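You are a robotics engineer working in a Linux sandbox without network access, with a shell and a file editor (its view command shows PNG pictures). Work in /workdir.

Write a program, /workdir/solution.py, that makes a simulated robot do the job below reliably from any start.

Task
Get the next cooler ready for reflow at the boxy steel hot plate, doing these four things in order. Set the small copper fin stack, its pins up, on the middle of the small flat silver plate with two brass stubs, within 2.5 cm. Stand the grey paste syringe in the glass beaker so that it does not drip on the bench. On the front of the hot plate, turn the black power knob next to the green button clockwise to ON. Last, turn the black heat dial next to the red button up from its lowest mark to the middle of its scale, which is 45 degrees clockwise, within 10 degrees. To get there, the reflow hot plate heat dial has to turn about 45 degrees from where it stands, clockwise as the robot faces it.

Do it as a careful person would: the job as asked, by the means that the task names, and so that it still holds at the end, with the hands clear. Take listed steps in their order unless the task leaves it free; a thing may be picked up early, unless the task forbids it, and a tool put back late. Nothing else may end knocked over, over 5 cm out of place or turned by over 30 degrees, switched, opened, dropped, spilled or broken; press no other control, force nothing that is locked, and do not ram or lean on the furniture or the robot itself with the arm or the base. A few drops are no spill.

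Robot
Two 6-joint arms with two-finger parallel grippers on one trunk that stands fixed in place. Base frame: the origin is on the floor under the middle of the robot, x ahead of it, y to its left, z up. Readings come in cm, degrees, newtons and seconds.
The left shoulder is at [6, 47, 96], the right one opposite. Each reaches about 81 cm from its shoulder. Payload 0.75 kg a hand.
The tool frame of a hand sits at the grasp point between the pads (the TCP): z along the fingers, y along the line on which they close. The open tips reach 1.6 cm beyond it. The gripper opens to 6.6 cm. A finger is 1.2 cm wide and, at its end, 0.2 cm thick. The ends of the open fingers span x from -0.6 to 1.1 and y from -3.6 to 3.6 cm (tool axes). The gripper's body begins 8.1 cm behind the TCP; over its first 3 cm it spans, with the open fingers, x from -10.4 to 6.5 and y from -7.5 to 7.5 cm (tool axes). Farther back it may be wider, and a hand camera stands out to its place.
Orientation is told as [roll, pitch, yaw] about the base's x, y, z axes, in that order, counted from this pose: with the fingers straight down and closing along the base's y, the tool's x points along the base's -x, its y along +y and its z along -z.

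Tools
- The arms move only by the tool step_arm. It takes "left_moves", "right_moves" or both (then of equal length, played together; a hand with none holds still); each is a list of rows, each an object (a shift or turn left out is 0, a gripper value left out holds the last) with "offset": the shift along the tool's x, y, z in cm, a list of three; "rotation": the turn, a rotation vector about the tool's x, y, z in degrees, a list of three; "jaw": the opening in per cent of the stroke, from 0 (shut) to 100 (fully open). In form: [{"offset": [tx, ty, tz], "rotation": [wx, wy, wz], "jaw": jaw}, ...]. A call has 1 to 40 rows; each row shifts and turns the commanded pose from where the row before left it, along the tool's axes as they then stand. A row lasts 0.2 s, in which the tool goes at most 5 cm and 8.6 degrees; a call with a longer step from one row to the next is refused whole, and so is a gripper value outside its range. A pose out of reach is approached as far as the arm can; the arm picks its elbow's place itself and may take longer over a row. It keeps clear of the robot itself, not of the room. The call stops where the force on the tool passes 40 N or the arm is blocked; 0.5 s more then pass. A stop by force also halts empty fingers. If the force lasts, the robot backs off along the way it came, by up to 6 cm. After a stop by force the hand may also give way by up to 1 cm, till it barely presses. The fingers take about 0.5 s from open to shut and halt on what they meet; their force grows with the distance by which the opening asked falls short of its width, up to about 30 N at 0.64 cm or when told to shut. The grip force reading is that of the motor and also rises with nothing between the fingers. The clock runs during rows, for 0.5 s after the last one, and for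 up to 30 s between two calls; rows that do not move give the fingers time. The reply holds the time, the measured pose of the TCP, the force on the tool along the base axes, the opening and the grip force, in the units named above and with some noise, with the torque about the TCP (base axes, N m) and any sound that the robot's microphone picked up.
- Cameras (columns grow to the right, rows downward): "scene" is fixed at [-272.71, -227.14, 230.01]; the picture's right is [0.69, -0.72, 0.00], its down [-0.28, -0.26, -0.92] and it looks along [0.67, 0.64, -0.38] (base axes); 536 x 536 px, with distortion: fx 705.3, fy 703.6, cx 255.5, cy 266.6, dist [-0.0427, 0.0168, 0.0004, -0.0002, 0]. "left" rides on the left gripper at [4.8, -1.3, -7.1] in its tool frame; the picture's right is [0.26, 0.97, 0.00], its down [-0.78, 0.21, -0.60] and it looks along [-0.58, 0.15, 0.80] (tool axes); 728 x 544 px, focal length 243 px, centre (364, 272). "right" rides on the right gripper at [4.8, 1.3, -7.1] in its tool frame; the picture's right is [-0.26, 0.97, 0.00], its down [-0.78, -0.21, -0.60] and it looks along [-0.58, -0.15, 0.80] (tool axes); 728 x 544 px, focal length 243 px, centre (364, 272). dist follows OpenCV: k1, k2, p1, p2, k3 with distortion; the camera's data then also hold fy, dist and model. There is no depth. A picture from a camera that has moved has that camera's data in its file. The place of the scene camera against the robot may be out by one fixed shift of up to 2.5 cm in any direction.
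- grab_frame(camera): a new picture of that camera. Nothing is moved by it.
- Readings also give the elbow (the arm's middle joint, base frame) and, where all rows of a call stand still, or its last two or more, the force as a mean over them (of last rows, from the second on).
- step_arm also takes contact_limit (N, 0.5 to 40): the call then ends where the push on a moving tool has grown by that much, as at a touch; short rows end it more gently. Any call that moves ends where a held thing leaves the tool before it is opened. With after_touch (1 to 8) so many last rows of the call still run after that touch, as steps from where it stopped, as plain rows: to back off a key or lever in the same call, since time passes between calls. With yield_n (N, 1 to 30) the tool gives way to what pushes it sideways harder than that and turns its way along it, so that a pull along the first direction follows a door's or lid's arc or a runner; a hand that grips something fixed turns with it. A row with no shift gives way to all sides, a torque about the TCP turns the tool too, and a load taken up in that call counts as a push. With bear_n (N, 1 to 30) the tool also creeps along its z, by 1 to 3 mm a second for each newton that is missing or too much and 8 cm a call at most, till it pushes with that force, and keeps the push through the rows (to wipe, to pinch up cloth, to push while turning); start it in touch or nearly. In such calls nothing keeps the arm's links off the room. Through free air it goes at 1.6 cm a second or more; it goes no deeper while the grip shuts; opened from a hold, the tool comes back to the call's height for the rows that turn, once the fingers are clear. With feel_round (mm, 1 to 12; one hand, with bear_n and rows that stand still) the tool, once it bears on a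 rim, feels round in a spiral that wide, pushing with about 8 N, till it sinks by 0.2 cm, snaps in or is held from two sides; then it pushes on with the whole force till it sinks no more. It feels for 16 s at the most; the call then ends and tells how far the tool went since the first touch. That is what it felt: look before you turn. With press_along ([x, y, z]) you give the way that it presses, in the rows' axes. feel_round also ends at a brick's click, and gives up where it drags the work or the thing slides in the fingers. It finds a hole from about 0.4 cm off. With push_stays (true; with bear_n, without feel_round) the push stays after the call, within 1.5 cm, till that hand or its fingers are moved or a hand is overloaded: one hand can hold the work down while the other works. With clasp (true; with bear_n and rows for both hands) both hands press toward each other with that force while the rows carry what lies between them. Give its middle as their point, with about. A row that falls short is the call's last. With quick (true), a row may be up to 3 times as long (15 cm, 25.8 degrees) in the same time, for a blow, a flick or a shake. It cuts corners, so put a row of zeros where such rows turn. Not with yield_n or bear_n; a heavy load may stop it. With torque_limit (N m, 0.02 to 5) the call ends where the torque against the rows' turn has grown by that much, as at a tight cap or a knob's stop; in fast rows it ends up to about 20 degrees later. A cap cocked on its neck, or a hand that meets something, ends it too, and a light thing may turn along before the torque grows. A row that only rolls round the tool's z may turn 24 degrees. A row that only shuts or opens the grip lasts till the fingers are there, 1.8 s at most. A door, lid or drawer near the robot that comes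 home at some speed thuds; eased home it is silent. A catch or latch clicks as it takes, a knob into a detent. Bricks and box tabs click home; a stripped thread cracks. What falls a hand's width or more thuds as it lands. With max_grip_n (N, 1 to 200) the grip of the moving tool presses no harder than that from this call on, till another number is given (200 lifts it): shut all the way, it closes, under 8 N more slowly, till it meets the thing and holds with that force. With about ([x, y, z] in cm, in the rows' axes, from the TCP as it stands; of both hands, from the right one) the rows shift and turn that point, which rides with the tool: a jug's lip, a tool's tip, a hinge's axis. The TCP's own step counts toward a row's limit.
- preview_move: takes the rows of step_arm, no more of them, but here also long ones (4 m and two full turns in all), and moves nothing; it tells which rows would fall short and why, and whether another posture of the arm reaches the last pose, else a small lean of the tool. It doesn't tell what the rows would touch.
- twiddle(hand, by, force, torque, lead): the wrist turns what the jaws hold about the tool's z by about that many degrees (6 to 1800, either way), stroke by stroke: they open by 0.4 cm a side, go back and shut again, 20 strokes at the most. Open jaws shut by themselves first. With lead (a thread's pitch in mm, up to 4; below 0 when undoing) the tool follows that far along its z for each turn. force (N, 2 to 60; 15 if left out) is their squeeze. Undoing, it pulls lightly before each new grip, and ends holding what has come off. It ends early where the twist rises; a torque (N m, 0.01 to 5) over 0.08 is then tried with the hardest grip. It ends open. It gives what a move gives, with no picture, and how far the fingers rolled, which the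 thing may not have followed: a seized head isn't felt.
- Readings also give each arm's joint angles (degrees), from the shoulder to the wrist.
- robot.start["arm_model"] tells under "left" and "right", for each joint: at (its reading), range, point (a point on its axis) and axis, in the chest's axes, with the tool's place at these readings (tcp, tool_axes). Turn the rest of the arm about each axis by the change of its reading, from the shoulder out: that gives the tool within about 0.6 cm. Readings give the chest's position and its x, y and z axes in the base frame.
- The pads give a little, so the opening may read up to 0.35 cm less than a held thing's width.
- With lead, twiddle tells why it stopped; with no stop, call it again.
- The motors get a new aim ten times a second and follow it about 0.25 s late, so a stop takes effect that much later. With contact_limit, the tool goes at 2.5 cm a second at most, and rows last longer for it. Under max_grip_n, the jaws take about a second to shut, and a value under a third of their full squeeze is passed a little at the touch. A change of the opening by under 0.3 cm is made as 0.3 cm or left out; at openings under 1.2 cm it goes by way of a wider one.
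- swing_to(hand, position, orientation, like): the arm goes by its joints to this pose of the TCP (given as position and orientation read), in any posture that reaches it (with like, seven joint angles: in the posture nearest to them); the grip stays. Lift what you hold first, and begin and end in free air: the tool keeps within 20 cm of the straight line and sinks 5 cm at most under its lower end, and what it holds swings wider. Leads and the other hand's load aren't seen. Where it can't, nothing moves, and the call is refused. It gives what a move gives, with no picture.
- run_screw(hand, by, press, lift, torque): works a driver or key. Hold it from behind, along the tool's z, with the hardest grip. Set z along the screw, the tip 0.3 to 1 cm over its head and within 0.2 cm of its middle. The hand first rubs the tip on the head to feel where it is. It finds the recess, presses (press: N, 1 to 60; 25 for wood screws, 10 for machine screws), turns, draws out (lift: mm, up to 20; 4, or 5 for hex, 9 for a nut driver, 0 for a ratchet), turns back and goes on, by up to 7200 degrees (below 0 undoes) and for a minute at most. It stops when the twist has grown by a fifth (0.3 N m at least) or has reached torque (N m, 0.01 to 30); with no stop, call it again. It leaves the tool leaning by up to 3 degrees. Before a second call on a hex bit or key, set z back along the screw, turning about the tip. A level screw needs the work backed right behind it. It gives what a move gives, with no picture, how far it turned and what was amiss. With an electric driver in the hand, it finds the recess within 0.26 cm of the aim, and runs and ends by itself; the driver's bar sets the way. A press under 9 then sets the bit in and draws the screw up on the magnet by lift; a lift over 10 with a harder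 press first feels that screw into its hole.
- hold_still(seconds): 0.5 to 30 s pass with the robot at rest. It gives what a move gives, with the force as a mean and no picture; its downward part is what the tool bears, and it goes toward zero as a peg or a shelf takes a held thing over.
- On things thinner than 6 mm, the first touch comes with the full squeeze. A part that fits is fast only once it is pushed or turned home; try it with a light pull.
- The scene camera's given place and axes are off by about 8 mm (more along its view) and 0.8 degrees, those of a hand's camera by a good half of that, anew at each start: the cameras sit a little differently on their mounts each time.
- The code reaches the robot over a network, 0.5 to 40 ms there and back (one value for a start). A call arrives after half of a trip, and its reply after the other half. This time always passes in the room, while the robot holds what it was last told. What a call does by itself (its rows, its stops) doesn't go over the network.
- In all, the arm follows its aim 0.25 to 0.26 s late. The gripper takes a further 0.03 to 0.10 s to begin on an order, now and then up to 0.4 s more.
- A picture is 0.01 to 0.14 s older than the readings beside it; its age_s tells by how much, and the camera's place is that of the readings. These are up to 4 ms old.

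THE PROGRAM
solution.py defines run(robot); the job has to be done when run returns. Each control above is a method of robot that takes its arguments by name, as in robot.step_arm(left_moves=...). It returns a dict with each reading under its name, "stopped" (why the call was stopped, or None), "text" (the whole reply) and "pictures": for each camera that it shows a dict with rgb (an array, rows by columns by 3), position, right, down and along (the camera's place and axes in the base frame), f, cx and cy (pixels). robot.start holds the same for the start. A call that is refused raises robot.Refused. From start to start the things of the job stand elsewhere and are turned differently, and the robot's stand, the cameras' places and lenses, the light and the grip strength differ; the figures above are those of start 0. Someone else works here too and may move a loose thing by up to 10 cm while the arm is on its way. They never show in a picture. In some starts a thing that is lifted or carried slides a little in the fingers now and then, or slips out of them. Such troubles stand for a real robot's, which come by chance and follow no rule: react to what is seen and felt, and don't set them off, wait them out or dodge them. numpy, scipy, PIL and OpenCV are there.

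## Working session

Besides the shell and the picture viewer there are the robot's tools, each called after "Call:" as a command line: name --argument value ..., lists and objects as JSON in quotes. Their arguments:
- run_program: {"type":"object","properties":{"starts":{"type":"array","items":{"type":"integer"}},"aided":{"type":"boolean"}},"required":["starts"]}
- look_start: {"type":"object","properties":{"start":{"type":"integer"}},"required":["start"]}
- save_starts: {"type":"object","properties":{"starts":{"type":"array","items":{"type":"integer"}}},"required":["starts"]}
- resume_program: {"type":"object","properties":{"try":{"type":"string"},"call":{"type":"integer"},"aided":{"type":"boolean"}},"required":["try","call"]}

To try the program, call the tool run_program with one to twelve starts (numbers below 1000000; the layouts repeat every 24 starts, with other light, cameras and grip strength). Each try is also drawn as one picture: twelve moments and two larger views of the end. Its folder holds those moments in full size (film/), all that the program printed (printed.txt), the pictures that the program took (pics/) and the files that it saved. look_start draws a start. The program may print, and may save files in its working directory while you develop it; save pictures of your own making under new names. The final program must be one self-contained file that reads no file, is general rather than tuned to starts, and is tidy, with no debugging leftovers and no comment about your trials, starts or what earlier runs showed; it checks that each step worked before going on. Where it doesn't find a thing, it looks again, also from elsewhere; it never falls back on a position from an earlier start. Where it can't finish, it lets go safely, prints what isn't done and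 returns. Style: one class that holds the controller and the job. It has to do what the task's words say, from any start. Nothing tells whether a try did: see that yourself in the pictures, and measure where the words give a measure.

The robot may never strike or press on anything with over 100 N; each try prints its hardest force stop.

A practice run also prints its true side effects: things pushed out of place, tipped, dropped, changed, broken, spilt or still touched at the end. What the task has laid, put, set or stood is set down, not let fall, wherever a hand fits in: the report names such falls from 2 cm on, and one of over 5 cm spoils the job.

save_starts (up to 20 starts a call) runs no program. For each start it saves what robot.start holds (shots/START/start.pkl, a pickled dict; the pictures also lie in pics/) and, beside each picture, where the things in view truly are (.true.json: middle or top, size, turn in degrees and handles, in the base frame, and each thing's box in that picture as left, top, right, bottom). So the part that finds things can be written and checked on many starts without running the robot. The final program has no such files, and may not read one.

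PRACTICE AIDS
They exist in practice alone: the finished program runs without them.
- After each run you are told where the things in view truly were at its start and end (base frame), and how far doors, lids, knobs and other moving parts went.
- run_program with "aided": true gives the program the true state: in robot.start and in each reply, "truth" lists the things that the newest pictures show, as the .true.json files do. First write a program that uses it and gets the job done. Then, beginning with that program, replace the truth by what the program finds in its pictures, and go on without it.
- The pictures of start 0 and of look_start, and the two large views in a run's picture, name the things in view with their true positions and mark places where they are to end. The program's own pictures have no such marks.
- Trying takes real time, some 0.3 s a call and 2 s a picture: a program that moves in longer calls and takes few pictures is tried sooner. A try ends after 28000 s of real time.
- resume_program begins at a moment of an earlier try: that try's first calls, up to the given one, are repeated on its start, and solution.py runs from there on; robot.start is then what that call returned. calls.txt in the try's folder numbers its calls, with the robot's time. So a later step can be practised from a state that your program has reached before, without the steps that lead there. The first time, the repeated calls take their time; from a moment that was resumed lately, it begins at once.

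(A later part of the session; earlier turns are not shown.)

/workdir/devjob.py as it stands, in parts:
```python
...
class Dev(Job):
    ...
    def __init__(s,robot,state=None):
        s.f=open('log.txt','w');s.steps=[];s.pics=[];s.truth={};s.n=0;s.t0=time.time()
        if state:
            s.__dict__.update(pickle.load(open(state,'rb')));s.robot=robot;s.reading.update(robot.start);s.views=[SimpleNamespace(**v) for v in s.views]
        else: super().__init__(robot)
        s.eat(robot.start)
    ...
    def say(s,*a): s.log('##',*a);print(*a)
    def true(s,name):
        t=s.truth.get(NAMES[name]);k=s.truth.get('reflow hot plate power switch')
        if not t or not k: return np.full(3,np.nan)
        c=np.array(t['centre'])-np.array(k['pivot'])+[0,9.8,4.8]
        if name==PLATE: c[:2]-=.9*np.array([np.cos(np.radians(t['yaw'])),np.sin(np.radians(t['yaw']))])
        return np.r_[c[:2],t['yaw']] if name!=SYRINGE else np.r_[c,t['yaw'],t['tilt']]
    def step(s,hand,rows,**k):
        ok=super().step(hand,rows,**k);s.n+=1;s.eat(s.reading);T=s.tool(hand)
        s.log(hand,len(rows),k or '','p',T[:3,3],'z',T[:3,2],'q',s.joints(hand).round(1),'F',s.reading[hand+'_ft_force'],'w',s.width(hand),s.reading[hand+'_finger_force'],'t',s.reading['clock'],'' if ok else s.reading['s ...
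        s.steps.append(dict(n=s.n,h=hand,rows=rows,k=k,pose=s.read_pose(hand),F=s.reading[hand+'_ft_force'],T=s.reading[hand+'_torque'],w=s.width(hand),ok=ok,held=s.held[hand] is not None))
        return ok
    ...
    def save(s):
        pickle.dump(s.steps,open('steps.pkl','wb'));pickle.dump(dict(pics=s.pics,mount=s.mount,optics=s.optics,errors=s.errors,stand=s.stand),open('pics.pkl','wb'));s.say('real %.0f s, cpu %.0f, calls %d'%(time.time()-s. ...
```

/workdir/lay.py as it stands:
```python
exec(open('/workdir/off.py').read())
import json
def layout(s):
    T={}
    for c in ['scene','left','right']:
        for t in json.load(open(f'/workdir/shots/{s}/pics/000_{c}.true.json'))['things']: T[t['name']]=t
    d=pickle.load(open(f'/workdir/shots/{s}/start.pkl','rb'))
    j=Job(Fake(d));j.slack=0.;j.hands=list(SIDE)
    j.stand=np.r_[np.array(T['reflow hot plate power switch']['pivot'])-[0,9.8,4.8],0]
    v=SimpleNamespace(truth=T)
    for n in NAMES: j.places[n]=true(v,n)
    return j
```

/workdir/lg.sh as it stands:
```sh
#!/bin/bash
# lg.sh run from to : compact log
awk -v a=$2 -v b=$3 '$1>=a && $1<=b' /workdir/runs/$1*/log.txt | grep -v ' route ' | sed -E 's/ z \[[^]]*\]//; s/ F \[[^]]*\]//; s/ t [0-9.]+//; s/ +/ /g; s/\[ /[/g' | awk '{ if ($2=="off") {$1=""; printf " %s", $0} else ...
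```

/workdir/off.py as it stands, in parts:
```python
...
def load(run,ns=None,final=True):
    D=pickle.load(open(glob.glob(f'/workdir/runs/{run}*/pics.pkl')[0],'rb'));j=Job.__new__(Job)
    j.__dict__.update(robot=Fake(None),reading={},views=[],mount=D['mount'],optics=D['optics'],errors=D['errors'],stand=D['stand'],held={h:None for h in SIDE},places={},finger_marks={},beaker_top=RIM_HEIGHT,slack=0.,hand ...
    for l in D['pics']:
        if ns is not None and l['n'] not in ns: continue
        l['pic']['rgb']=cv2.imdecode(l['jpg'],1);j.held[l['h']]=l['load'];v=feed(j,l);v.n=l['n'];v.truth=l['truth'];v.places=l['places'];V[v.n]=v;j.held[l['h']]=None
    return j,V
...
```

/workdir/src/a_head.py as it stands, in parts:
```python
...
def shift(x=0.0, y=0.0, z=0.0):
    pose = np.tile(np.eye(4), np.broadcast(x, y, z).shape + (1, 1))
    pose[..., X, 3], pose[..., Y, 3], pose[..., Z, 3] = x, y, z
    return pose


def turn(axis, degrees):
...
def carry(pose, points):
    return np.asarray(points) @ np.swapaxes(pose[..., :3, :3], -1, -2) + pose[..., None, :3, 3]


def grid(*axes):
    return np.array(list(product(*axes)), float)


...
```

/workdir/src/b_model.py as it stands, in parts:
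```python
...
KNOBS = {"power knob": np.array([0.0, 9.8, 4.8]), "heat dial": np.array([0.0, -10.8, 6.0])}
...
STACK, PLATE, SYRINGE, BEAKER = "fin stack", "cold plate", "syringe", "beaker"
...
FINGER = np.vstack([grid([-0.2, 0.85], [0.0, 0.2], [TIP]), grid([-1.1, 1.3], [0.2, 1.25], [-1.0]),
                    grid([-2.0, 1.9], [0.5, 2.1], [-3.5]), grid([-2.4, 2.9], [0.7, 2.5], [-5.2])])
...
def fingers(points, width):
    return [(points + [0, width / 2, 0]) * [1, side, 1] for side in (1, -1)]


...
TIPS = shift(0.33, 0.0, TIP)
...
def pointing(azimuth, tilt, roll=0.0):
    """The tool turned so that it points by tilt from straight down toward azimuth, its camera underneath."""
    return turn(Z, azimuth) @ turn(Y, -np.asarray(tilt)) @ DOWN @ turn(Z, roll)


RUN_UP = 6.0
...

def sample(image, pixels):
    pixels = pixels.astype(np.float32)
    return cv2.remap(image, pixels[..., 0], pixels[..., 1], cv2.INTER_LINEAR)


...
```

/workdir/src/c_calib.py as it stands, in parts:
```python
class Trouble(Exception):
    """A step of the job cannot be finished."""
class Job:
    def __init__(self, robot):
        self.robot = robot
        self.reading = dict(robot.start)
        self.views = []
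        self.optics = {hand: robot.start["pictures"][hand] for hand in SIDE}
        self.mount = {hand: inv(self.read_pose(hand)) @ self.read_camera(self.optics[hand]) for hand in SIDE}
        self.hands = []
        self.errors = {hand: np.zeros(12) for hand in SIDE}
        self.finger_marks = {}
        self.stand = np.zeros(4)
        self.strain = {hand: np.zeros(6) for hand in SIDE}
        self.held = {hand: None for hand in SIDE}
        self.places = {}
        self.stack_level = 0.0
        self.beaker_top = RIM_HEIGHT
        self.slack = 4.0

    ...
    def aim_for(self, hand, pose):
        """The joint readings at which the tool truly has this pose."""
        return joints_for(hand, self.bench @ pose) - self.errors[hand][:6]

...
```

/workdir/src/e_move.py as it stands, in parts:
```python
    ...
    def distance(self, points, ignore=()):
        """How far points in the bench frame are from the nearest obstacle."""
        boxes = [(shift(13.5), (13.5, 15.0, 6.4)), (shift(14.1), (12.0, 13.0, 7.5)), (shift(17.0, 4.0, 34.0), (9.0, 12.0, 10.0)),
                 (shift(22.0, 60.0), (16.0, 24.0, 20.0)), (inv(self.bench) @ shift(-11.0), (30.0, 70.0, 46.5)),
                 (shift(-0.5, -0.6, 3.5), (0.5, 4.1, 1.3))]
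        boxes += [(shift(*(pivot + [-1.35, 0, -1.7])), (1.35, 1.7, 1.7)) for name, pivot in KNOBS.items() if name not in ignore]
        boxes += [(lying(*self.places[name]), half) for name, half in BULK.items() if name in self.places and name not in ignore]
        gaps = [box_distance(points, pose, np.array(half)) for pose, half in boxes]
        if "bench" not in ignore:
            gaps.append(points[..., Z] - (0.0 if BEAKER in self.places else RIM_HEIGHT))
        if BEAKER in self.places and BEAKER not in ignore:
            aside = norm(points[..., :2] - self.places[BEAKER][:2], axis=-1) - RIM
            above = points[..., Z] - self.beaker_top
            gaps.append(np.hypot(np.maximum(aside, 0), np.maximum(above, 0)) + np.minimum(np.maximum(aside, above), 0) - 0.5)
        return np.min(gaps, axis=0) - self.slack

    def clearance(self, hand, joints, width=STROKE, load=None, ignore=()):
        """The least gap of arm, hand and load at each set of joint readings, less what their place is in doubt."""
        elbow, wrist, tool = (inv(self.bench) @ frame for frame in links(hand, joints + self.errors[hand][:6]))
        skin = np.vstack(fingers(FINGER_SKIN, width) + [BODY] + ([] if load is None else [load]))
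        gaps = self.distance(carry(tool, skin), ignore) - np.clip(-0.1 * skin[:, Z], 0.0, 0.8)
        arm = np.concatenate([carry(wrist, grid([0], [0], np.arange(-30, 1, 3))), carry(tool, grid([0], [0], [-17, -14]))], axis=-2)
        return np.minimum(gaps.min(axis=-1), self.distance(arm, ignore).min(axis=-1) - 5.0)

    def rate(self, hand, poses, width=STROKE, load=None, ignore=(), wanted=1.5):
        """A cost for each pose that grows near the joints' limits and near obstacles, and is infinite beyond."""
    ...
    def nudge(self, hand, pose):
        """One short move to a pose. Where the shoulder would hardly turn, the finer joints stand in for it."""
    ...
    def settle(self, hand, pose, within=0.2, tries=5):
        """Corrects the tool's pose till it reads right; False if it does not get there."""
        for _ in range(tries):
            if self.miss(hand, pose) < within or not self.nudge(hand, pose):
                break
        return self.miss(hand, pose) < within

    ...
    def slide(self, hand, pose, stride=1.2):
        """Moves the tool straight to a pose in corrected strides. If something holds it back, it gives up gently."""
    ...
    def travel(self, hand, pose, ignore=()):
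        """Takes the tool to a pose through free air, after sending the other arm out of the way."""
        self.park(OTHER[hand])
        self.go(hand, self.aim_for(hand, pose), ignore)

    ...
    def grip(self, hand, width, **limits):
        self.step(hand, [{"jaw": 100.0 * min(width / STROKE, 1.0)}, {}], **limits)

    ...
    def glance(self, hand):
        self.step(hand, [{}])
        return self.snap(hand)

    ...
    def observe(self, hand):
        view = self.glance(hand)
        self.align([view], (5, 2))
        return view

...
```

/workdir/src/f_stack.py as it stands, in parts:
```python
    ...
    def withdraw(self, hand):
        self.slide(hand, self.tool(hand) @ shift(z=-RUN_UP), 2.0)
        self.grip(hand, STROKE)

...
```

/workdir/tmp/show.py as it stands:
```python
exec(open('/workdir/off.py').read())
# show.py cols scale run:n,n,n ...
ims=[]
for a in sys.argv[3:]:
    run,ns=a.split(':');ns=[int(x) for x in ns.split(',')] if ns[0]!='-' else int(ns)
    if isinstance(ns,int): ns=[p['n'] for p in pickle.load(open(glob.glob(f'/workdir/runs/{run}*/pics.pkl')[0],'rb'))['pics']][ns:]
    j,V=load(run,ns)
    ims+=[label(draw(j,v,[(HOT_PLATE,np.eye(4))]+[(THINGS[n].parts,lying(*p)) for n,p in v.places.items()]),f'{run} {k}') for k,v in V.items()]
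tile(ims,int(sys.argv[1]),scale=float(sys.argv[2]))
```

```bash
cd /workdir; ./lg.sh 012_start2 47 72; ./lg.sh 012_start3 66 95; python3 tmp/show.py 3 0.6 012_start3:-6 012_start2:-6
```

```text
47 left 13 p [-29.05 61.83 32.29] q -22.4 90.9 w 6.59 0.1 wind -1.0 S [-22.3 2.3 0.9 141. 0. ]  off [0.43 -0.41 0.03] d1 0.
48 right 16 p [-18.4 -1.5 6.82] q 27.1 81.3 w 6.59 0.0 wind 1.0 S [-22.3 2.3 0.9 141. 0. ]  off [-0.37 -0.43 -0.39] d1 -0.1
49 right 1 p [-18.36 -1.4 6.84] q 27.1 81.1 w 6.59 0.1 wind 0.9 S [-22.3 2.3 0.9 141. 0. ]
50 snap right
50 find syringe [50] [-22.42 2.32 141.01] true [-22.3 2.3 0.9 141. 0. ] [0.94, 0.57, 0.34, 0.52, 0.31, 0.94]
51 right 2 p [-18.31 -1.34 6.88] q 27.2 80.9 w 3.58 0.1 wind 0.7 S [-22.3 2.3 0.9 141. 0. ]
52 right 2 p [-18.25 -0.91 6.07] q 27.3 82.2 w 3.58 0.1 wind 0.7 S [-22.3 2.3 0.9 141. 0. ]  off [0.36 0.11 0.3 ] d1 0.1
53 right 2 p [-18.87 -0.69 4.6 ] q 28.2 83.8 w 3.58 0.1 wind 0.7 S [-22.3 2.3 0.9 141. 0. ]  off [0.04 0. -0.05] d1 0.1
54 right 2 p [-19.2 -0.37 3.43] q 29. 84.9 w 3.58 0.0 wind 0.9 S [-22.3 2.3 0.9 141. 0. ]  off [0. -0. -0.1] d1 0.3
55 right 1 p [-19.58 -0.07 2.37] q 29. 87.1 w 3.58 0.0 wind 0.6 S [-22.3 2.3 0.9 141. 0. ]  off [-0.08 -0.02 -0.05] d1 -0.
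56 right 1 p [-19.77 0.13 1.61] q 29.9 87.3 w 3.58 0.4 wind 1.6 S [-22.3 2.3 0.9 141. 0. ]  off [-0.03 -0.02 0.04] d1 -0.2
57 right 2 p [-19.8 0.11 1.6 ] q 29.9 87.2 w 1.66 32.5 wind 1.7 S [-22.3 2.2 0.9 140. 0. ]
58 right 3 p [-20.05 0.03 2.16] q 29.3 87.1 w 1.66 32.8 wind -1.6 S [-22.6 2.2 1.5 141. 1. ]  off [-0.27 -0.09 -0.6 ] d1 0.4
59 right 1 p [-19.86 0.14 2.73] q 29.2 86. w 1.66 32.9 wind -1.5 S [-22.4 2.3 2. 141. 0. ]  off [-0.09 0.02 -0.03] d1 -0.1
60 right 1 p [-19.77 0.22 3.89] q 28.1 85.6 w 1.82 0.3 wind -1.6 S [-22.1 2.2 1.4 141. 5. ]  off [-0.02 0.09 -0.02] d1 0.
61 right 1 p [-19.72 0.26 4.42] q 27.6 85.2 w 0.0 25.3 stopped in row 1 (right hand): the held thing left the tool; the commanded pose is now the measured one wind 0.2 S 
62 right 1 p [-19.72 0.25 4.41] q 27.6 85.2 w 0.0 25.6 wind 0.1 S [-22.2 2.1 0.9 139. 0. ]
63 right 1 p [-19.73 0.25 4.4 ] q 27.6 85.2 w 0.0 24.7 wind 0.2 S [-22.2 2.1 0.9 139. 0. ]
64 snap right
65 right 26 p [-18.15 -10.22 19.9 ] q 17.1 84.1 w 0.0 25.3 wind -1.3 S [-22.2 2.1 0.9 139. 0. ]  off [-0.12 -0.08 -0.31] d1 -0.2
66 right 1 p [-18.14 -10.21 19.96] q 17.1 84. w 0.0 24.9 wind -1.3 S [-22.2 2.1 0.9 139. 0. ]
67 snap right
67 find beaker [67] [-23.03 -14.41 -1.94] true [-22.9 -14.7 90. ] [0.74, 0.34, 0.43, 0.23, 0.28, 0.7]
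68 right 5 p [-22.01 -15.87 20.53] q 4.1 101.2 w 0.0 25.0 wind -1.0 S [-22.2 2.1 0.9 139. 0. ]  off [0.06 0.21 0.31] d1 -0.
69 right 1 p [-22.06 -16.04 20.41] q 4. 101.6 w 0.0 25.8 wind -0.9 S [-22.2 2.1 0.9 139. 0. ]  off [0.01 0.04 0.2 ] d1 -0.1
70 right 1 p [-22.14 -16.16 20.31] q 3.9 102. w 0.0 25.8 wind -0.9 S [-22.2 2.1 0.9 139. 0. ]
71 snap right
72 right 2 p [-22.06 -16.1 19.32] q 4.7 103. w 0.0 24.9 wind 0.8 S [-22.2 2.1 0.9 139. 0. ]  off [0.15 -0.09 0.12] d1 0.1


66 right 28 p [-24.65 -10.29 20.48] q 33.2 57.2 w 1.68 33.2 wind -1.8 S [-24.8 -10.1 17.1 148. 72. ]  off [0.2 0.34 0.27] d1 0.7
67 right 1 p [-24.64 -10.37 20.52] q 33.2 57.4 w 1.68 32.7 wind -1.6 S [-24.8 -10.2 17.1 148. 72. ]
68 snap right
68 find beaker [68] [-26.49 -17.67 -2.7 ] true [-26.5 -17.9 86. ] [0.59, 0.34, 0.29, 0.22, 0.35, 0.59]
69 right 6 p [-24.96 -18.56 20.23] q 16.2 85.6 w 1.68 33.0 wind -1.2 S [-25.1 -18.5 16.8 153. 73. ]  off [-0.12 0.06 0.02] d1 0.2
70 right 1 p [-24.99 -18.63 20.23] q 16. 85.8 w 1.68 33.0 wind -1.4 S [-25.1 -18.6 16.8 153. 73. ]
71 snap right
72 right 3 p [-24.97 -18.71 19.38] q 16.2 87.2 w 1.68 33.1 wind 0.9 S [-25.1 -18.6 15.9 150. 73. ]  off [0.14 -0.16 0.25] d1 -0.4
73 right 2 p [-25.19 -18.55 18.04] q 17. 88.6 w 1.68 32.8 wind 0.8 S [-25.3 -18.5 14.6 152. 73. ]  off [0.05 -0.08 0.02] d1 -0.1
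74 right 1 p [-25.31 -18.34 16.97] q 17.9 89.4 w 1.68 32.7 wind 0.7 S [-25.5 -18.3 13.5 152. 73. ]  off [0.05 0.05 0.06] d1 0.1
75 right 2 p [-25.63 -18.44 15.71] q 18.4 91.2 w 1.68 32.6 wind 0.7 S [-25.8 -18.4 12.3 153. 73. ]  off [-0.14 -0.14 -0.09] d1 -0.1
76 right 1 p [-25.7 -18.12 14.77] q 19.5 91.4 w 1.68 32.8 wind 0.8 S [-25.9 -18. 11.3 151. 73. ]  off [-0.09 0.1 0.07] d1 0.2
77 right 1 p [-25.74 -18.12 13.57] q 20.1 92.9 w 1.68 33.0 wind 0.8 S [-25.9 -18. 10.1 151. 73. ]  off [-0.01 0.02 -0.02] d1 -0.1
78 right 1 p [-25.75 -17.97 12.51] q 21.2 93.3 w 1.68 32.9 wind 0.7 S [-25.9 -17.9 9.1 151. 73. ]  off [0.1 0.09 0.03] d1 0.1
79 right 1 p [-26.03 -18.08 11.22] q 21.9 94.9 w 1.68 32.8 wind 0.8 S [-26.2 -18. 7.8 151. 73. ]  off [-0.05 -0.1 -0.15] d1 -0.1
80 right 1 p [-26.14 -17.89 10.28] q 23. 95.2 w 1.68 33.2 wind 0.7 S [-26.3 -17.8 6.8 151. 73. ]  off [-0.04 0. 0.02] d1 -0.
81 right 1 p [-26.15 -17.89 10.25] q 23. 95.2 w 1.68 33.4 wind 0.7 S [-26.3 -17.8 6.8 151. 73. ]
82 snap right
83 right 2 p [-26.16 -17.89 10.23] q 23. 95.2 w 2.69 0.1 wind 0.1 S [-25.9 -18.1 5.7 150. 71. ]
84 right 1 p [-26.16 -17.89 10.23] q 23. 95.2 w 2.69 0.0 wind -0.0 S [-25.9 -18.1 5.7 150. 71. ]
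85 snap right
86 right 2 p [-27.47 -17.42 10.98] q 23. 94.2 w 2.69 0.1 wind 0.4 S [-25.9 -18.1 5.7 150. 71. ]  off [0.07 -0.33 -0.46] d1 -0.
87 right 1 p [-27.53 -17.05 11.54] q 23.1 92.6 w 2.69 0.1 wind 0.6 S [-25.9 -18.1 5.7 150. 71. ]  off [0.02 0.04 0.11] d1 0.1
88 right 3 p [-28.84 -16.37 12.36] q 22.9 90.9 w 2.69 0.1 wind -1.5 S [-25.9 -18.1 5.7 150. 71. ]  off [0.09 -0.08 -0.29] d1 0.4
89 right 2 p [-30.33 -15.41 13.99] q 22.8 87.9 w 2.69 0.1 wind -1.3 S [-25.9 -18.1 5.7 150. 71. ]  off [-0.02 0.08 0.14] d1 -0.1
90 right 2 p [-30.32 -15.41 14.03] q 22.9 87.8 w 6.58 0.0 wind 0.1 S [-25.9 -18.1 5.7 150. 71. ]
91 right 1 p [-30.32 -15.4 14.03] q 22.8 87.9 w 6.58 0.1 wind 0.0 S [-25.9 -18.1 5.7 150. 71. ]
92 snap right
92 ## 92 [-25.9 -18.1 5.7 150. 71. ] [-26.5 -17.9 86. ]
93 right 6 p [-29.22 -16.45 23.76] q 12.1 70.7 w 6.58 0.0 wind -1.3 S [-25.9 -18.1 5.7 150. 71. ]  off [-0.17 -0.26 0.6 ] d1 -1.4
94 right 1 p [-29.23 -16.44 23.81] q 12. 70.6 w 6.58 0.1 wind -1.4 S [-25.9 -18.1 5.7 150. 71. ]
95 snap right
95 ## state state2.pkl at call 95
95 ## real 192 s, cpu 59, calls 95
```

View /workdir/tmp/a.png

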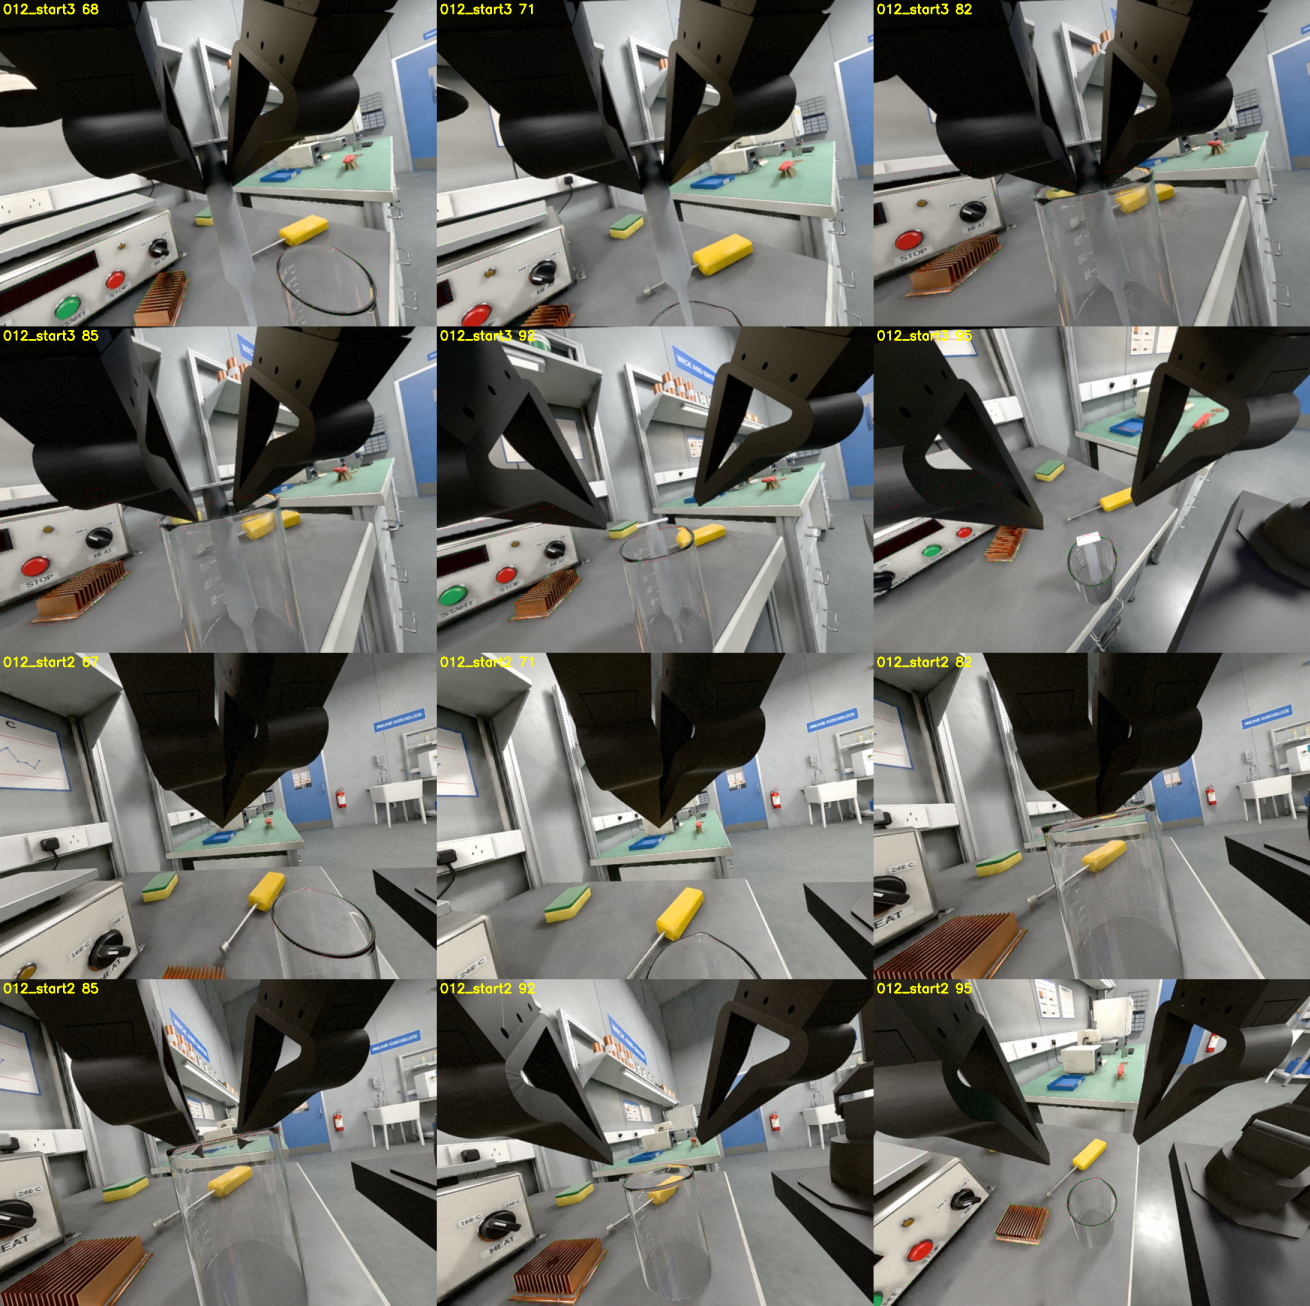

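```bash
cd /workdir; python3 - <<'E'
s=open('/workdir/src/b_model.py').read()
s=s.replace('''def sample(image, pixels):''','''KNOB_JAW = 2.6


def knob_holds():
    """Holds on a knob's blade in the blade's frame, and what each costs for being skewed or steep."""
    skew, tilt, roll = grid(np.arange(-30, 31, 7.5), np.arange(30, 91, 10), (0, 180)).T
    holds = shift(-1.9) @ pointing(skew, tilt, roll) @ inv(TIPS) @ shift(z=0.6)
    front = carry(holds, np.vstack(fingers(FINGER, KNOB_JAW)))[..., X].max(axis=1)
    return shift(-1.1 - front) @ holds, (skew / 15) ** 2 + ((tilt - 70) / 35) ** 2


KNOB_HOLDS, KNOB_HOLD_COSTS = knob_holds()


def blade(name, angle):
    """The frame of a knob's blade, z along its pointer, when it is turned by some angle from its lowest mark."""
    return shift(*KNOBS[name]) @ turn(X, np.asarray(angle) - 45.0)


def sample(image, pixels):''')
open('/workdir/src/b_model.py','w').write(s)
E
cat > src/h_knob.py <<'E'

    # The knobs

    def stroke_plan(self, name, start, end):
        """The hand and hold that turn a knob best from one angle toward another, and the angle that they get to."""
        angles = np.linspace(start, end, int(abs(end - start) / 10) + 2)
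        poses = (blade(name, angles)[:, None] @ KNOB_HOLDS).reshape(-1, 4, 4)
        totals = []
        for hand in self.hands:
            near, far = (self.rate(hand, tools, KNOB_JAW, ignore=(name,), wanted=1.0).reshape(len(angles), -1)
                         for tools in (poses, poses @ shift(z=-RUN_UP)))
            totals.append(np.maximum.accumulate(near) + (far[0] + far) / 4 + KNOB_HOLD_COSTS + abs(end - angles[:, None]) / 12)
        totals = np.array(totals)[:, 1:]
        if not np.isfinite(totals.min()):
            raise Trouble(f"the {name} is out of reach")
        hand, last, hold = np.unravel_index(totals.argmin(), totals.shape)
        return self.hands[hand], KNOB_HOLDS[hold], angles[last + 1], hold, totals.min()
E
cat > tmp/t17.py <<'E'
exec(open('/workdir/lay.py').read())
G=grid(np.arange(-30, 31, 7.5), np.arange(30, 91, 10), (0, 180))
for s in map(int,sys.argv[1:]):
    j=layout(s);t=time.time();j.places[STACK]=j.places[PLATE].copy();del j.places[SYRINGE];j.beaker_top=11.2;out=[]
    for name,end in (('power knob',90),('heat dial',45)):
        a=0
        for k in range(5):
            try: h,hold,b,i,c=j.stroke_plan(name,a,end)
            except Trouble as e: out.append(str(e));break
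            out.append(f'{h[0]} {G[i].astype(int)} ->{b:.0f} ({c-(end-b)/12:.1f})');a=b
            if a==end: break
        out.append('|')
    print(s,*out,'%.1f s'%(time.time()-t))
E
python3 tmp/t17.py $(seq 0 23)
```

```text
0 r [22 70  0] ->45 (4.7) r [ 0 60  0] ->81 (2.7) r [-7 70  0] ->90 (1.6) | r [ 7 40  0] ->45 (1.2) | 3.3 s
1 l [ 7 60  0] ->27 (2.2) l [-7 60  0] ->45 (1.6) l [-15  70   0] ->72 (2.4) l [-15  70   0] ->81 (3.2) l [-22  80   0] ->90 (3.1) | r [ 0 60  0] ->45 (1.1) | 4.2 s
2 r [ 7 60  0] ->72 (2.6) r [-7 60  0] ->81 (0.4) r [-15  60   0] ->90 (1.5) | r [-7 50  0] ->45 (0.6) | 4.2 s
3 l [ 0 30  0] ->72 (3.2) l [ 0 60  0] ->90 (0.1) | r [ 7 60  0] ->45 (1.0) | 3.6 s
4 l [ 0 30  0] ->72 (3.2) l [ 0 60  0] ->90 (0.1) | the heat dial is out of reach | 4.5 s
5 l [15 60  0] ->45 (1.8) l [-7 70  0] ->90 (0.7) | r [ 7 50  0] ->45 (1.0) | 4.8 s
6 l [15 60  0] ->63 (3.1) l [-7 60  0] ->90 (1.1) | r [15 50  0] ->36 (2.6) r [-7 60  0] ->45 (0.4) | 3.1 s
7 l [15 60  0] ->45 (2.1) l [ -7  50 180] ->81 (1.6) l [-15  60   0] ->90 (2.4) | r [ 7 60  0] ->45 (0.7) | 3.6 s
8 l [ 0 40  0] ->90 (2.8) | l [30 60  0] ->45 (4.3) | 3.2 s
9 l [ 0 30  0] ->72 (3.2) l [ 0 60  0] ->90 (0.1) | the heat dial is out of reach | 4.3 s
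10 l [ 7 60  0] ->18 (1.4) l [-7 60  0] ->45 (1.6) r [ 7 60  0] ->72 (1.4) r [-7 60  0] ->90 (1.2) | r [ 0 50  0] ->45 (0.4) | 5.8 s
11 l [15 60  0] ->45 (1.8) l [-7 70  0] ->90 (1.4) | r [ 0 50  0] ->45 (0.3) | 4.4 s
12 l [15 60  0] ->45 (2.1) l [-15  60   0] ->90 (1.6) | r [ 0 70  0] ->45 (0.0) | 4.7 s
13 l [15 60  0] ->45 (1.8) l [-7 70  0] ->90 (0.7) | the heat dial is out of reach | 5.1 s
14 l [15 60  0] ->45 (1.8) l [-7 70  0] ->90 (0.7) | r [ 7 40  0] ->45 (1.0) | 4.2 s
15 r [22 70  0] ->36 (4.3) r [ 0 70  0] ->81 (3.5) r [-7 70  0] ->90 (1.6) | r [ 7 40  0] ->45 (1.2) | 3.3 s
16 l [15 60  0] ->54 (2.8) l [-15  60   0] ->90 (1.6) | r [ 0 50  0] ->45 (0.3) | 5.1 s
17 r [22 70  0] ->54 (5.2) r [ 0 60  0] ->81 (1.5) r [-7 60  0] ->90 (0.8) | r [ 0 70  0] ->45 (0.0) | 3.5 s
18 l [15 60  0] ->45 (1.8) l [-15  60   0] ->90 (1.6) | r [ 0 70  0] ->45 (0.1) | 4.6 s
19 l [ 7 60  0] ->45 (2.1) l [-15  60   0] ->81 (2.3) l [-15  70   0] ->90 (2.1) | r [-7 60  0] ->45 (1.0) | 3.6 s
20 l [15 60  0] ->54 (2.1) l [-15  60   0] ->90 (1.5) | r [15 50  0] ->9 (3.1) r [30 50  0] ->18 (5.1) r [15 40  0] ->45 (3.9) | 5.3 s
21 l [ 7 60  0] ->27 (2.4) r [15 60  0] ->72 (3.7) r [-7 60  0] ->90 (1.2) | the heat dial is out of reach | 4.8 s
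22 l [-7 30  0] ->72 (2.2) l [ 0 60  0] ->90 (0.1) | l [ 0 60  0] ->27 (1.7) l [-7 70  0] ->45 (1.4) | 3.6 s
23 l [15 60  0] ->63 (3.1) l [-7 70  0] ->90 (0.5) | r [ 0 60  0] ->45 (1.2) | 3.1 s
```

```bash
cd /workdir; python3 - <<'E'
s=open('/workdir/src/b_model.py').read()
a=s.index("KNOB_JAW = ");b=s.index("KNOB_HOLDS, KNOB_HOLD_COSTS = ")
s=s[:a]+'''KNOB_JAW = 4.0


def knob_holds():
    """Holds on the pointer's half of a knob's blade in the blade's frame, and what each costs for being skewed or steep."""
    skew, tilt, roll = grid(np.arange(-30, 31, 7.5), np.arange(10, 91, 10), (0, 180)).T
    holds = shift(-1.8, 0.0, 0.8) @ pointing(skew, tilt, roll) @ inv(TIPS) @ shift(z=0.5 + 0.5 * np.cos(np.radians(tilt)))
    front = carry(holds, np.vstack(fingers(FINGER[:4], 0.6 * KNOB_JAW)))[..., X].max(axis=1)
    return shift(np.minimum(-1.1 - front, 0.0)) @ holds, (skew / 15) ** 2 + ((tilt - 65) / 35) ** 2


'''+s[b:]
open('/workdir/src/b_model.py','w').write(s)
E
cat > src/h_knob.py <<'E'

    # The knobs

    def stroke_plan(self, name, start, end):
        """The best stroke that turns a knob from one angle toward another: hand, hold, first and last angle.

        The jaws shut at the first angle, which brings the blade in line with them, and then turn it to the last.
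        """
        angles = np.linspace(start, end, int(abs(end - start) / 10) + 2)
        poses = (blade(name, angles)[:, None] @ KNOB_HOLDS).reshape(-1, 4, 4)
        best = np.inf, None
        for hand in self.hands:
            near, far = (self.rate(hand, tools, KNOB_JAW, ignore=(name,), wanted=1.0).reshape(len(angles), -1)
                         for tools in (poses, poses @ shift(z=-RUN_UP)))
            for first, last in product(range(len(angles)), range(1, len(angles))):
                lead, rest = abs(angles[first] - start), abs(end - angles[last])
                if first <= last and lead <= 46:
                    costs = near[first:last + 1].max(axis=0) + (far[first] + far[last]) / 4 + KNOB_HOLD_COSTS
                    costs += (lead / 28) ** 2 + rest / 12 + 2.0 * (rest > 0)
                    if costs.min() < best[0]:
                        best = costs.min(), (hand, KNOB_HOLDS[costs.argmin()], angles[first], angles[last]),costs.argmin()
        if best[1] is None:
            raise Trouble(f"the {name} is out of reach")
        self.dbg=best
        return best[1]
E
cat > tmp/t17.py <<'E'
exec(open('/workdir/lay.py').read())
G=grid(np.arange(-30, 31, 7.5), np.arange(10, 91, 10), (0, 180))
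for s in map(int,sys.argv[1:]):
    j=layout(s);t=time.time();j.places[STACK]=j.places[PLATE].copy();del j.places[SYRINGE];j.beaker_top=11.2;out=[]
    for name,end in (('power knob',90),('heat dial',45)):
        a=0
        for k in range(5):
            try: h,hold,f,b=j.stroke_plan(name,a,end)
            except Trouble as e: out.append(str(e));break
            out.append(f'{h[0]} {G[j.dbg[2]].astype(int)} {f:.0f}->{b:.0f} ({j.dbg[0]-(end-b)/12-2*(b<end):.1f})');a=b
            if a==end: break
        out.append('|')
    print(s,*out,'%.1f s'%(time.time()-t))
E
python3 tmp/t17.py $(seq 0 23)
```

```text
0 r [ 7 70  0] 27->72 (3.4) r [-7 70  0] 81->90 (1.6) | r [ 0 40  0] 9->45 (0.7) | 2.4 s
1 l [-7 70  0] 27->63 (3.3) l [-15  80   0] 72->90 (3.0) | r [ 0 60  0] 18->45 (0.6) | 2.4 s
2 r [-15  60   0] 36->90 (4.1) | r [-7 50  0] 0->45 (0.4) | 4.0 s
3 l [ 7 60  0] 18->90 (0.9) | r [ 7 60  0] 9->45 (0.6) | 4.0 s
4 l [ 7 60  0] 18->90 (0.9) | l [-7 30  0] 9->9 (1.8) l [-15  30 180] 18->18 (2.8) l [-30  40   0] 27->27 (6.1) l [-30  40   0] 36->36 (8.8) the heat dial is out of reach | 5.4 s
5 l [-7 70  0] 27->90 (2.0) | r [ 0 50  0] 9->45 (0.3) | 3.8 s
6 l [ 0 70  0] 27->90 (2.3) | r [ 7 50  0] 18->45 (1.2) | 2.1 s
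7 l [-7 60  0] 27->90 (2.8) | r [ 7 60  0] 9->45 (0.5) | 2.6 s
8 l [ 0 40  0] 0->90 (2.3) | l [ 0 30  0] 18->45 (1.4) | 3.3 s
9 l [ 7 60  0] 18->90 (0.9) | l [-7 30  0] 9->9 (1.8) l [-15  40   0] 18->18 (2.6) l [-22  40   0] 27->27 (3.3) l [-22  40   0] 27->36 (6.2) the heat dial is out of reach | 7.7 s
10 l [-15  80   0] 45->90 (6.2) | r [ 0 50  0] 0->45 (0.3) | 3.5 s
11 l [-7 60  0] 18->90 (2.5) | r [ 0 50  0] 0->45 (0.2) | 4.4 s
12 l [-7 60  0] 18->90 (2.9) | r [ 0 60  0] 0->45 (0.0) | 3.7 s
13 l [-7 70  0] 27->90 (1.7) | r [ 0 20  0] 36->45 (3.8) | 3.3 s
14 l [-7 70  0] 27->90 (2.0) | r [ 0 40  0] 9->45 (0.6) | 3.5 s
15 r [ 7 70  0] 27->72 (3.4) r [-7 70  0] 81->90 (1.6) | r [ 0 40  0] 9->45 (0.7) | 2.7 s
16 l [-7 60  0] 18->90 (2.5) | r [ 0 50  0] 0->45 (0.2) | 3.5 s
17 r [ 7 70  0] 36->72 (3.5) r [-7 60  0] 81->90 (0.8) | r [ 0 70  0] 0->45 (0.0) | 3.7 s
18 l [-7 60  0] 18->90 (2.5) | r [ 0 60  0] 0->45 (0.0) | 4.3 s
19 l [ 0 70  0] 18->72 (2.5) l [-15  70   0] 72->90 (1.9) | r [-7 60  0] 9->45 (0.5) | 3.8 s
20 l [-7 60  0] 36->90 (3.2) | r [ 7 40  0] 36->45 (2.4) | 2.5 s
21 r [ 7 70  0] 36->72 (3.5) r [-7 60  0] 81->90 (0.8) | r [  7  20 180] 27->45 (6.5) | 3.6 s
22 l [ 7 60  0] 27->90 (1.6) | l [-7 70  0] 18->45 (1.7) | 2.5 s
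23 l [-7 70  0] 27->90 (2.1) | r [ 0 60  0] 18->45 (0.6) | 2.0 s
```

```bash
cd /workdir; cat > tmp/t18.py <<'E'
exec(open('/workdir/lay.py').read())
G=grid(np.arange(-45, 46, 5), np.arange(0, 111, 5), (0, 180))
skew,tilt,roll=G.T
holds = shift(-1.8, 0.0, 0.8) @ pointing(skew, tilt, roll) @ inv(TIPS) @ shift(z=0.5 + 0.5 * np.cos(np.radians(tilt)))
front = carry(holds, np.vstack(fingers(FINGER[:4], 0.6 * KNOB_JAW)))[..., X].max(axis=1)
holds=shift(np.minimum(-1.1 - front, 0.0)) @ holds
for s in (4,9,13,21):
    j=layout(s);j.places[STACK]=j.places[PLATE].copy();del j.places[SYRINGE]
    for top in (11.2,9.45):
      j.beaker_top=top
      for h in SIDE:
        P=blade('heat dial',45)@holds;q=j.aim_for(h,P);room=np.minimum(q - JOINT_LOW, JOINT_HIGH - q).min(axis=-1);ok=np.flatnonzero(room>0)
        if not len(ok): continue
        gap=j.clearance(h,q[ok],3.,None,('heat dial',))
        print(s,top,h,*[f'{G[ok[i]].astype(int)} gap {gap[i]:.1f} room {room[ok[i]]:.0f};' for i in np.argsort(-np.minimum(gap,.5)+abs(skew[ok])/100)[:4]])
E
python3 tmp/t18.py
```

```text
4 11.2 left [-30  45   0] gap -0.6 room 2; [-35  45   0] gap -0.6 room 6; [-40  45   0] gap -0.6 room 8; [-45  45   0] gap -0.6 room 9;
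4 11.2 right [ 20  20 180] gap -0.3 room 2; [ 25  20 180] gap -0.3 room 2; [-15  35 180] gap -0.5 room 1; [30 20  0] gap -0.4 room 0;
4 9.45 left [-40  45   0] gap 0.9 room 8; [-40  50   0] gap 0.6 room 15; [-35  50   0] gap 0.4 room 14; [-35  45 180] gap 0.4 room 8;
4 9.45 right [10 25  0] gap 0.6 room 5; [15 25  0] gap 0.6 room 8; [20 25  0] gap 0.5 room 11; [  5  25 180] gap 0.2 room 5;
9 11.2 left [-30  45   0] gap -0.6 room 2; [-35  45   0] gap -0.6 room 6; [-40  45   0] gap -0.6 room 8; [-45  45   0] gap -0.6 room 9;
9 11.2 right [-15  35 180] gap -0.4 room 1; [ 20  20 180] gap -0.3 room 2; [ 25  20 180] gap -0.3 room 2; [30 20  0] gap -0.4 room 0;
9 9.45 left [-25  50   0] gap 0.5 room 8; [-25  45 180] gap 0.5 room 1; [-30  50   0] gap 0.6 room 13; [-30  45   0] gap 1.0 room 2;
9 9.45 right [10 25  0] gap 0.7 room 5; [15 25  0] gap 0.7 room 8; [20 25  0] gap 0.5 room 11; [-20  45   0] gap 0.3 room 3;
13 11.2 right [ 0 20  0] gap 0.7 room 27; [-5 20  0] gap 0.6 room 26; [ 5 20  0] gap 0.4 room 28; [-10  20   0] gap 0.4 room 25;
13 9.45 right [ 0 20  0] gap 0.8 room 27; [  0  20 180] gap 0.8 room 25; [ 0 25  0] gap 1.0 room 30; [ -5  20 180] gap 0.8 room 27;
21 11.2 right [ 0 15  0] gap 0.3 room 9; [  0  15 180] gap 0.2 room 14; [  5  15 180] gap 0.2 room 8; [ -5  15 180] gap 0.0 room 13;
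21 9.45 right [ 0 20  0] gap 0.8 room 20; [  0  20 180] gap 0.8 room 17; [ 0 25  0] gap 0.6 room 26; [ -5  20 180] gap 0.5 room 22;
```

```bash
cd /workdir; python3 - <<'E'
s=open('/workdir/src/e_move.py').read()
s=s.replace("above = points[..., Z] - self.beaker_top","above = points[..., Z] - RIM_HEIGHT")
s=s.replace("        return np.min(gaps, axis=0) - self.slack","""        if self.flange is not None and BEAKER not in ignore:
            gaps.append(norm((points - self.flange) * [1.0, 1.0, 1.6], axis=-1) - 1.7)
        return np.min(gaps, axis=0) - self.slack""")
open('/workdir/src/e_move.py','w').write(s)
s=open('/workdir/src/c_calib.py').read()
s=s.replace("self.beaker_top = RIM_HEIGHT","self.flange = None")
open('/workdir/src/c_calib.py','w').write(s)
E
sed -i 's/beaker_top=RIM_HEIGHT/flange=None/' off.py
cat > tmp/t18.py <<'E'
exec(open('/workdir/lay.py').read())
G=grid(np.arange(-30, 31, 7.5), np.arange(10, 91, 5), (0, 180))
skew,tilt,roll=G.T
holds = shift(-1.8, 0.0, 0.8) @ pointing(skew, tilt, roll) @ inv(TIPS) @ shift(z=0.5 + 0.5 * np.cos(np.radians(tilt)))
front = carry(holds, np.vstack(fingers(FINGER[:4], 0.6 * KNOB_JAW)))[..., X].max(axis=1)
holds=shift(np.minimum(-1.1 - front, 0.0)) @ holds
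for s in (4,9,13,21):
    j=layout(s);j.places[STACK]=j.places[PLATE].copy();del j.places[SYRINGE]
    for az in range(-180,180,45):
      j.flange=np.r_[j.places[BEAKER][:2]+2.4*turn(Z,az)[:2,0],10.5];out=[]
      for h in SIDE:
        P=blade('heat dial',45)@holds;q=j.aim_for(h,P);room=np.minimum(q - JOINT_LOW, JOINT_HIGH - q).min(axis=-1);ok=np.flatnonzero(room>0)
        if not len(ok): continue
        gap=j.clearance(h,q[ok],4.,None,('heat dial',))
        out+=[f'{h} {G[ok[i]].astype(int)} gap {gap[i]:.1f} room {room[ok[i]]:.0f};' for i in np.argsort(-np.minimum(gap,.8)+abs(skew[ok])/100)[:1]]
      print(s,az,*out)
E
python3 tmp/t18.py
```

```text
4 -180 left [-30  45   0] gap -0.5 room 2; right [ 7 25  0] gap 0.6 room 2;
4 -135 left [-30  45   0] gap -0.5 room 2; right [ 7 25  0] gap 0.6 room 2;
4 -90 left [-30  45   0] gap -0.5 room 2; right [ 7 25  0] gap 0.6 room 2;
4 -45 left [-30  45   0] gap -0.5 room 2; right [  7  25 180] gap 0.2 room 7;
4 0 left [-30  45   0] gap -0.5 room 2; right [  7  25 180] gap 0.2 room 7;
4 45 left [-30  45   0] gap -0.6 room 2; right [  7  25 180] gap 0.2 room 7;
4 90 left [-30  45   0] gap -0.5 room 2; right [  7  25 180] gap 0.2 room 7;
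4 135 left [-30  45   0] gap -0.5 room 2; right [ 7 25  0] gap 0.6 room 2;
9 -180 left [-30  45   0] gap 0.7 room 2; right [ 7 25  0] gap 0.7 room 2;
9 -135 left [-30  45   0] gap 0.7 room 2; right [ 7 25  0] gap 0.7 room 2;
9 -90 left [-30  45   0] gap 0.7 room 2; right [ 7 25  0] gap 0.7 room 2;
9 -45 left [-30  45   0] gap 0.7 room 2; right [ 7 25  0] gap 0.6 room 2;
9 0 left [-30  45   0] gap -0.2 room 2; right [  7  25 180] gap 0.1 room 7;
9 45 left [-30  45   0] gap 0.1 room 2; right [  7  25 180] gap 0.1 room 7;
9 90 left [-30  45   0] gap 0.7 room 2; right [ 7 25  0] gap 0.7 room 2;
9 135 left [-30  45   0] gap 0.7 room 2; right [ 7 25  0] gap 0.7 room 2;
13 -180 right [ 0 25  0] gap 1.0 room 30;
13 -135 right [ 0 25  0] gap 1.0 room 30;
13 -90 right [ 0 25  0] gap 1.0 room 30;
13 -45 right [ 0 20  0] gap 0.8 room 27;
13 0 right [ 0 20  0] gap 0.8 room 27;
13 45 right [ 0 20  0] gap 0.8 room 27;
13 90 right [ 0 25  0] gap 1.0 room 30;
13 135 right [ 0 25  0] gap 1.0 room 30;
21 -180 right [  0  20 180] gap 0.8 room 17;
21 -135 right [  0  20 180] gap 0.8 room 17;
21 -90 right [  0  20 180] gap 0.8 room 17;
21 -45 right [  0  20 180] gap 0.7 room 17;
21 0 right [ 0 20  0] gap 0.6 room 20;
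21 45 right [  0  20 180] gap 0.8 room 17;
21 90 right [  0  20 180] gap 0.8 room 17;
21 135 right [  0  20 180] gap 0.8 room 17;
```

```bash
cd /workdir; python3 - <<'E'
s=open('/workdir/src/b_model.py').read()
s=s.replace("np.arange(10, 91, 10), (0, 180)).T","(15, 20, 25, 30, 40, 50, 60, 70, 80), (0, 180)).T")
open('/workdir/src/b_model.py','w').write(s)
s=open('/workdir/src/h_knob.py').read()
s=s.replace(",costs.argmin()\n","\n").replace("        self.dbg=best\n","")
s+='''
    def stroke(self, name, hand, hold, first, last):
        pose = blade(name, first) @ hold
        self.travel(hand, pose @ shift(z=-RUN_UP))
        self.observe(hand)
        self.grip(hand, KNOB_JAW)
        if self.slide(hand, pose @ shift(z=-1.2)):
            self.settle(hand, pose @ shift(z=-1.2))
            self.settle(hand, pose, tries=3)
            self.glance(hand)
            self.grip(hand, 0.0)
            self.glance(hand)
            for angle in np.linspace(first, last, int(abs(last - first) / 6) + 2)[1:]:
                self.nudge(hand, blade(name, angle) @ hold)
            self.settle(hand, blade(name, last) @ hold, 0.25, 2)
            self.grip(hand, KNOB_JAW)
        self.withdraw(hand)
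        self.observe(hand)
'''
open('/workdir/src/h_knob.py','w').write(s)
s=open('/workdir/devjob.py').read()
s=s.replace("            s.__dict__.update(pickle","            s.flange=None;s.__dict__.update(pickle")
s=s.replace("    def true(s,name):\n","    def true(s,name):\n        if name in KNOBS: return s.truth.get('reflow hot plate '+('power switch' if name[0]=='p' else name),{}).get('now')\n")
s=s.replace("'F',s.reading[hand+'_ft_force'],","'F',s.reading[hand+'_ft_force'],'M',s.reading[hand+'_torque'][0],")
s=s.replace("*[l for l in s.reading['text'].split('\\n') if 'sound' in l.lower()]","*[l for l in s.reading['text'].split('\\n') if any(w in l.lower() for w in('sound','click','thud','microphone'))]")
open('/workdir/devjob.py','w').write(s)
E
cat > solution.py <<'E'
exec(open('/workdir/devjob.py').read())
def run(robot):
    j=Dev(robot,'/workdir/runs/010_start5/state2.pkl')
    try:
        for name,end in (('power knob',90),('heat dial',45)):
            j.watch=name;a=0
            for k in range(3):
                p=j.stroke_plan(name,a,end);j.say(name,p[0],p[2:]);j.stroke(name,*p);a=j.true(name);j.say(j.n,a)
                if abs(a-end)<5: break
    finally: j.save()
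E
```

```text
(no output)
```

Call:
resume_program --try "010_start5" --call 109 --aided true

```text
start 5: the program ran to its end; ended at 291 s after 67 calls; force stops 0; side effects: none; picture: runs/013_start5/film.png
truly, at the start (base frame, cm): pasted fin stack middle [47.8, -6.9, 86.1], turned 97.0 degrees; dull cold plate middle [48.7, 16.9, 85.7], turned 161.0 degrees; paste syringe middle [34.7, 4.1, 85.9], turned -118.0 degrees; glass beaker middle [33.9, -8.7, 89.7], turned -59.0 degrees; reflow hot plate power switch middle [56.8, 4.8, 89.8], turned to 0.0 degrees (shut 0.0, open 90.0); reflow hot plate heat dial middle [56.8, -15.8, 91.0], turned to 0.0 degrees (shut 0.0, open 90.0); reflow hot plate stop button middle [57.3, -8.4, 89.8], slid to -0.0 (shut 0.0, open 0.4); reflow hot plate start button middle [57.3, -2.8, 89.8], slid to -0.0 (shut 0.0, open 0.4); contact thermometer middle [50.8, -28.6, 86.2], turned 70.0 degrees
truly, at the end (base frame, cm): pasted fin stack middle [49.4, 16.5, 87.5], turned 162.0 degrees; dull cold plate middle [48.7, 16.9, 85.7], turned 161.0 degrees; paste syringe middle [34.7, 4.1, 85.9], turned -118.0 degrees; glass beaker middle [33.9, -8.7, 89.7], turned -59.0 degrees; reflow hot plate power switch middle [56.8, 4.8, 89.8], turned to 90.0 degrees (shut 0.0, open 90.0); reflow hot plate heat dial middle [56.8, -15.8, 91.0], turned to 46.1 degrees (shut 0.0, open 90.0); reflow hot plate stop button middle [57.3, -8.4, 89.8], slid to -0.0 (shut 0.0, open 0.4); reflow hot plate start button middle [57.3, -2.8, 89.8], slid to -0.0 (shut 0.0, open 0.4); contact thermometer middle [50.8, -28.6, 86.2], turned 70.0 degrees; sponge middle [70.0, -37.0, 86.6]; soldering bench solder drawer middle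 [48.7, -22.4, 63.8], slid to 0.0 (shut 0.0, open 38.4); new filter cartridge middle [45.0, 52.0, 87.0], turned -87.0 degrees; fume extractor filter door middle [63.2, 49.5, 100.6], turned to 0.0 degrees (shut 0.0, open 110.0); fume extractor power switch middle [62.8, 56.0, 91.0], turned to 0.0 degrees (shut 0.0, open 90.0)
truly, parts that move: reflow hot plate power switch turns from 0 (shut) to 90 (open) degrees: 0 at the start, 0 to 90 on the way, 90 at the end; reflow hot plate heat dial turns from 0 (shut) to 90 (open) degrees: 0 at the start, 0 to 46.1 on the way, 46.1 at the end; reflow hot plate stop button slides from 0 (shut) to 4 (open) mm: -0 at the start, -0 to -0 on the way, -0 at the end; reflow hot plate start button slides from 0 (shut) to 4 (open) mm: -0 at the start, -0 to -0 on the way, -0 at the end; fume extractor filter door turns from 0 (shut) to 110 (open) degrees: 0 at the start, 0 to 0 on the way, 0 at the end; fume extractor power switch turns from 0 (shut) to 90 (open) degrees: 0 at the start, 0 to 0 on the way, 0 at the end; soldering bench solder drawer slides from 0 (shut) to 384 (open) mm: 0 at the start, 0 to 0 on the way, 0 at the end
power knob left (np.float64(27.0), np.float64(90.0))
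142 90.0
heat dial right (np.float64(0.0), np.float64(45.0))
176 46.1
real 99 s, cpu 26, calls 176
```

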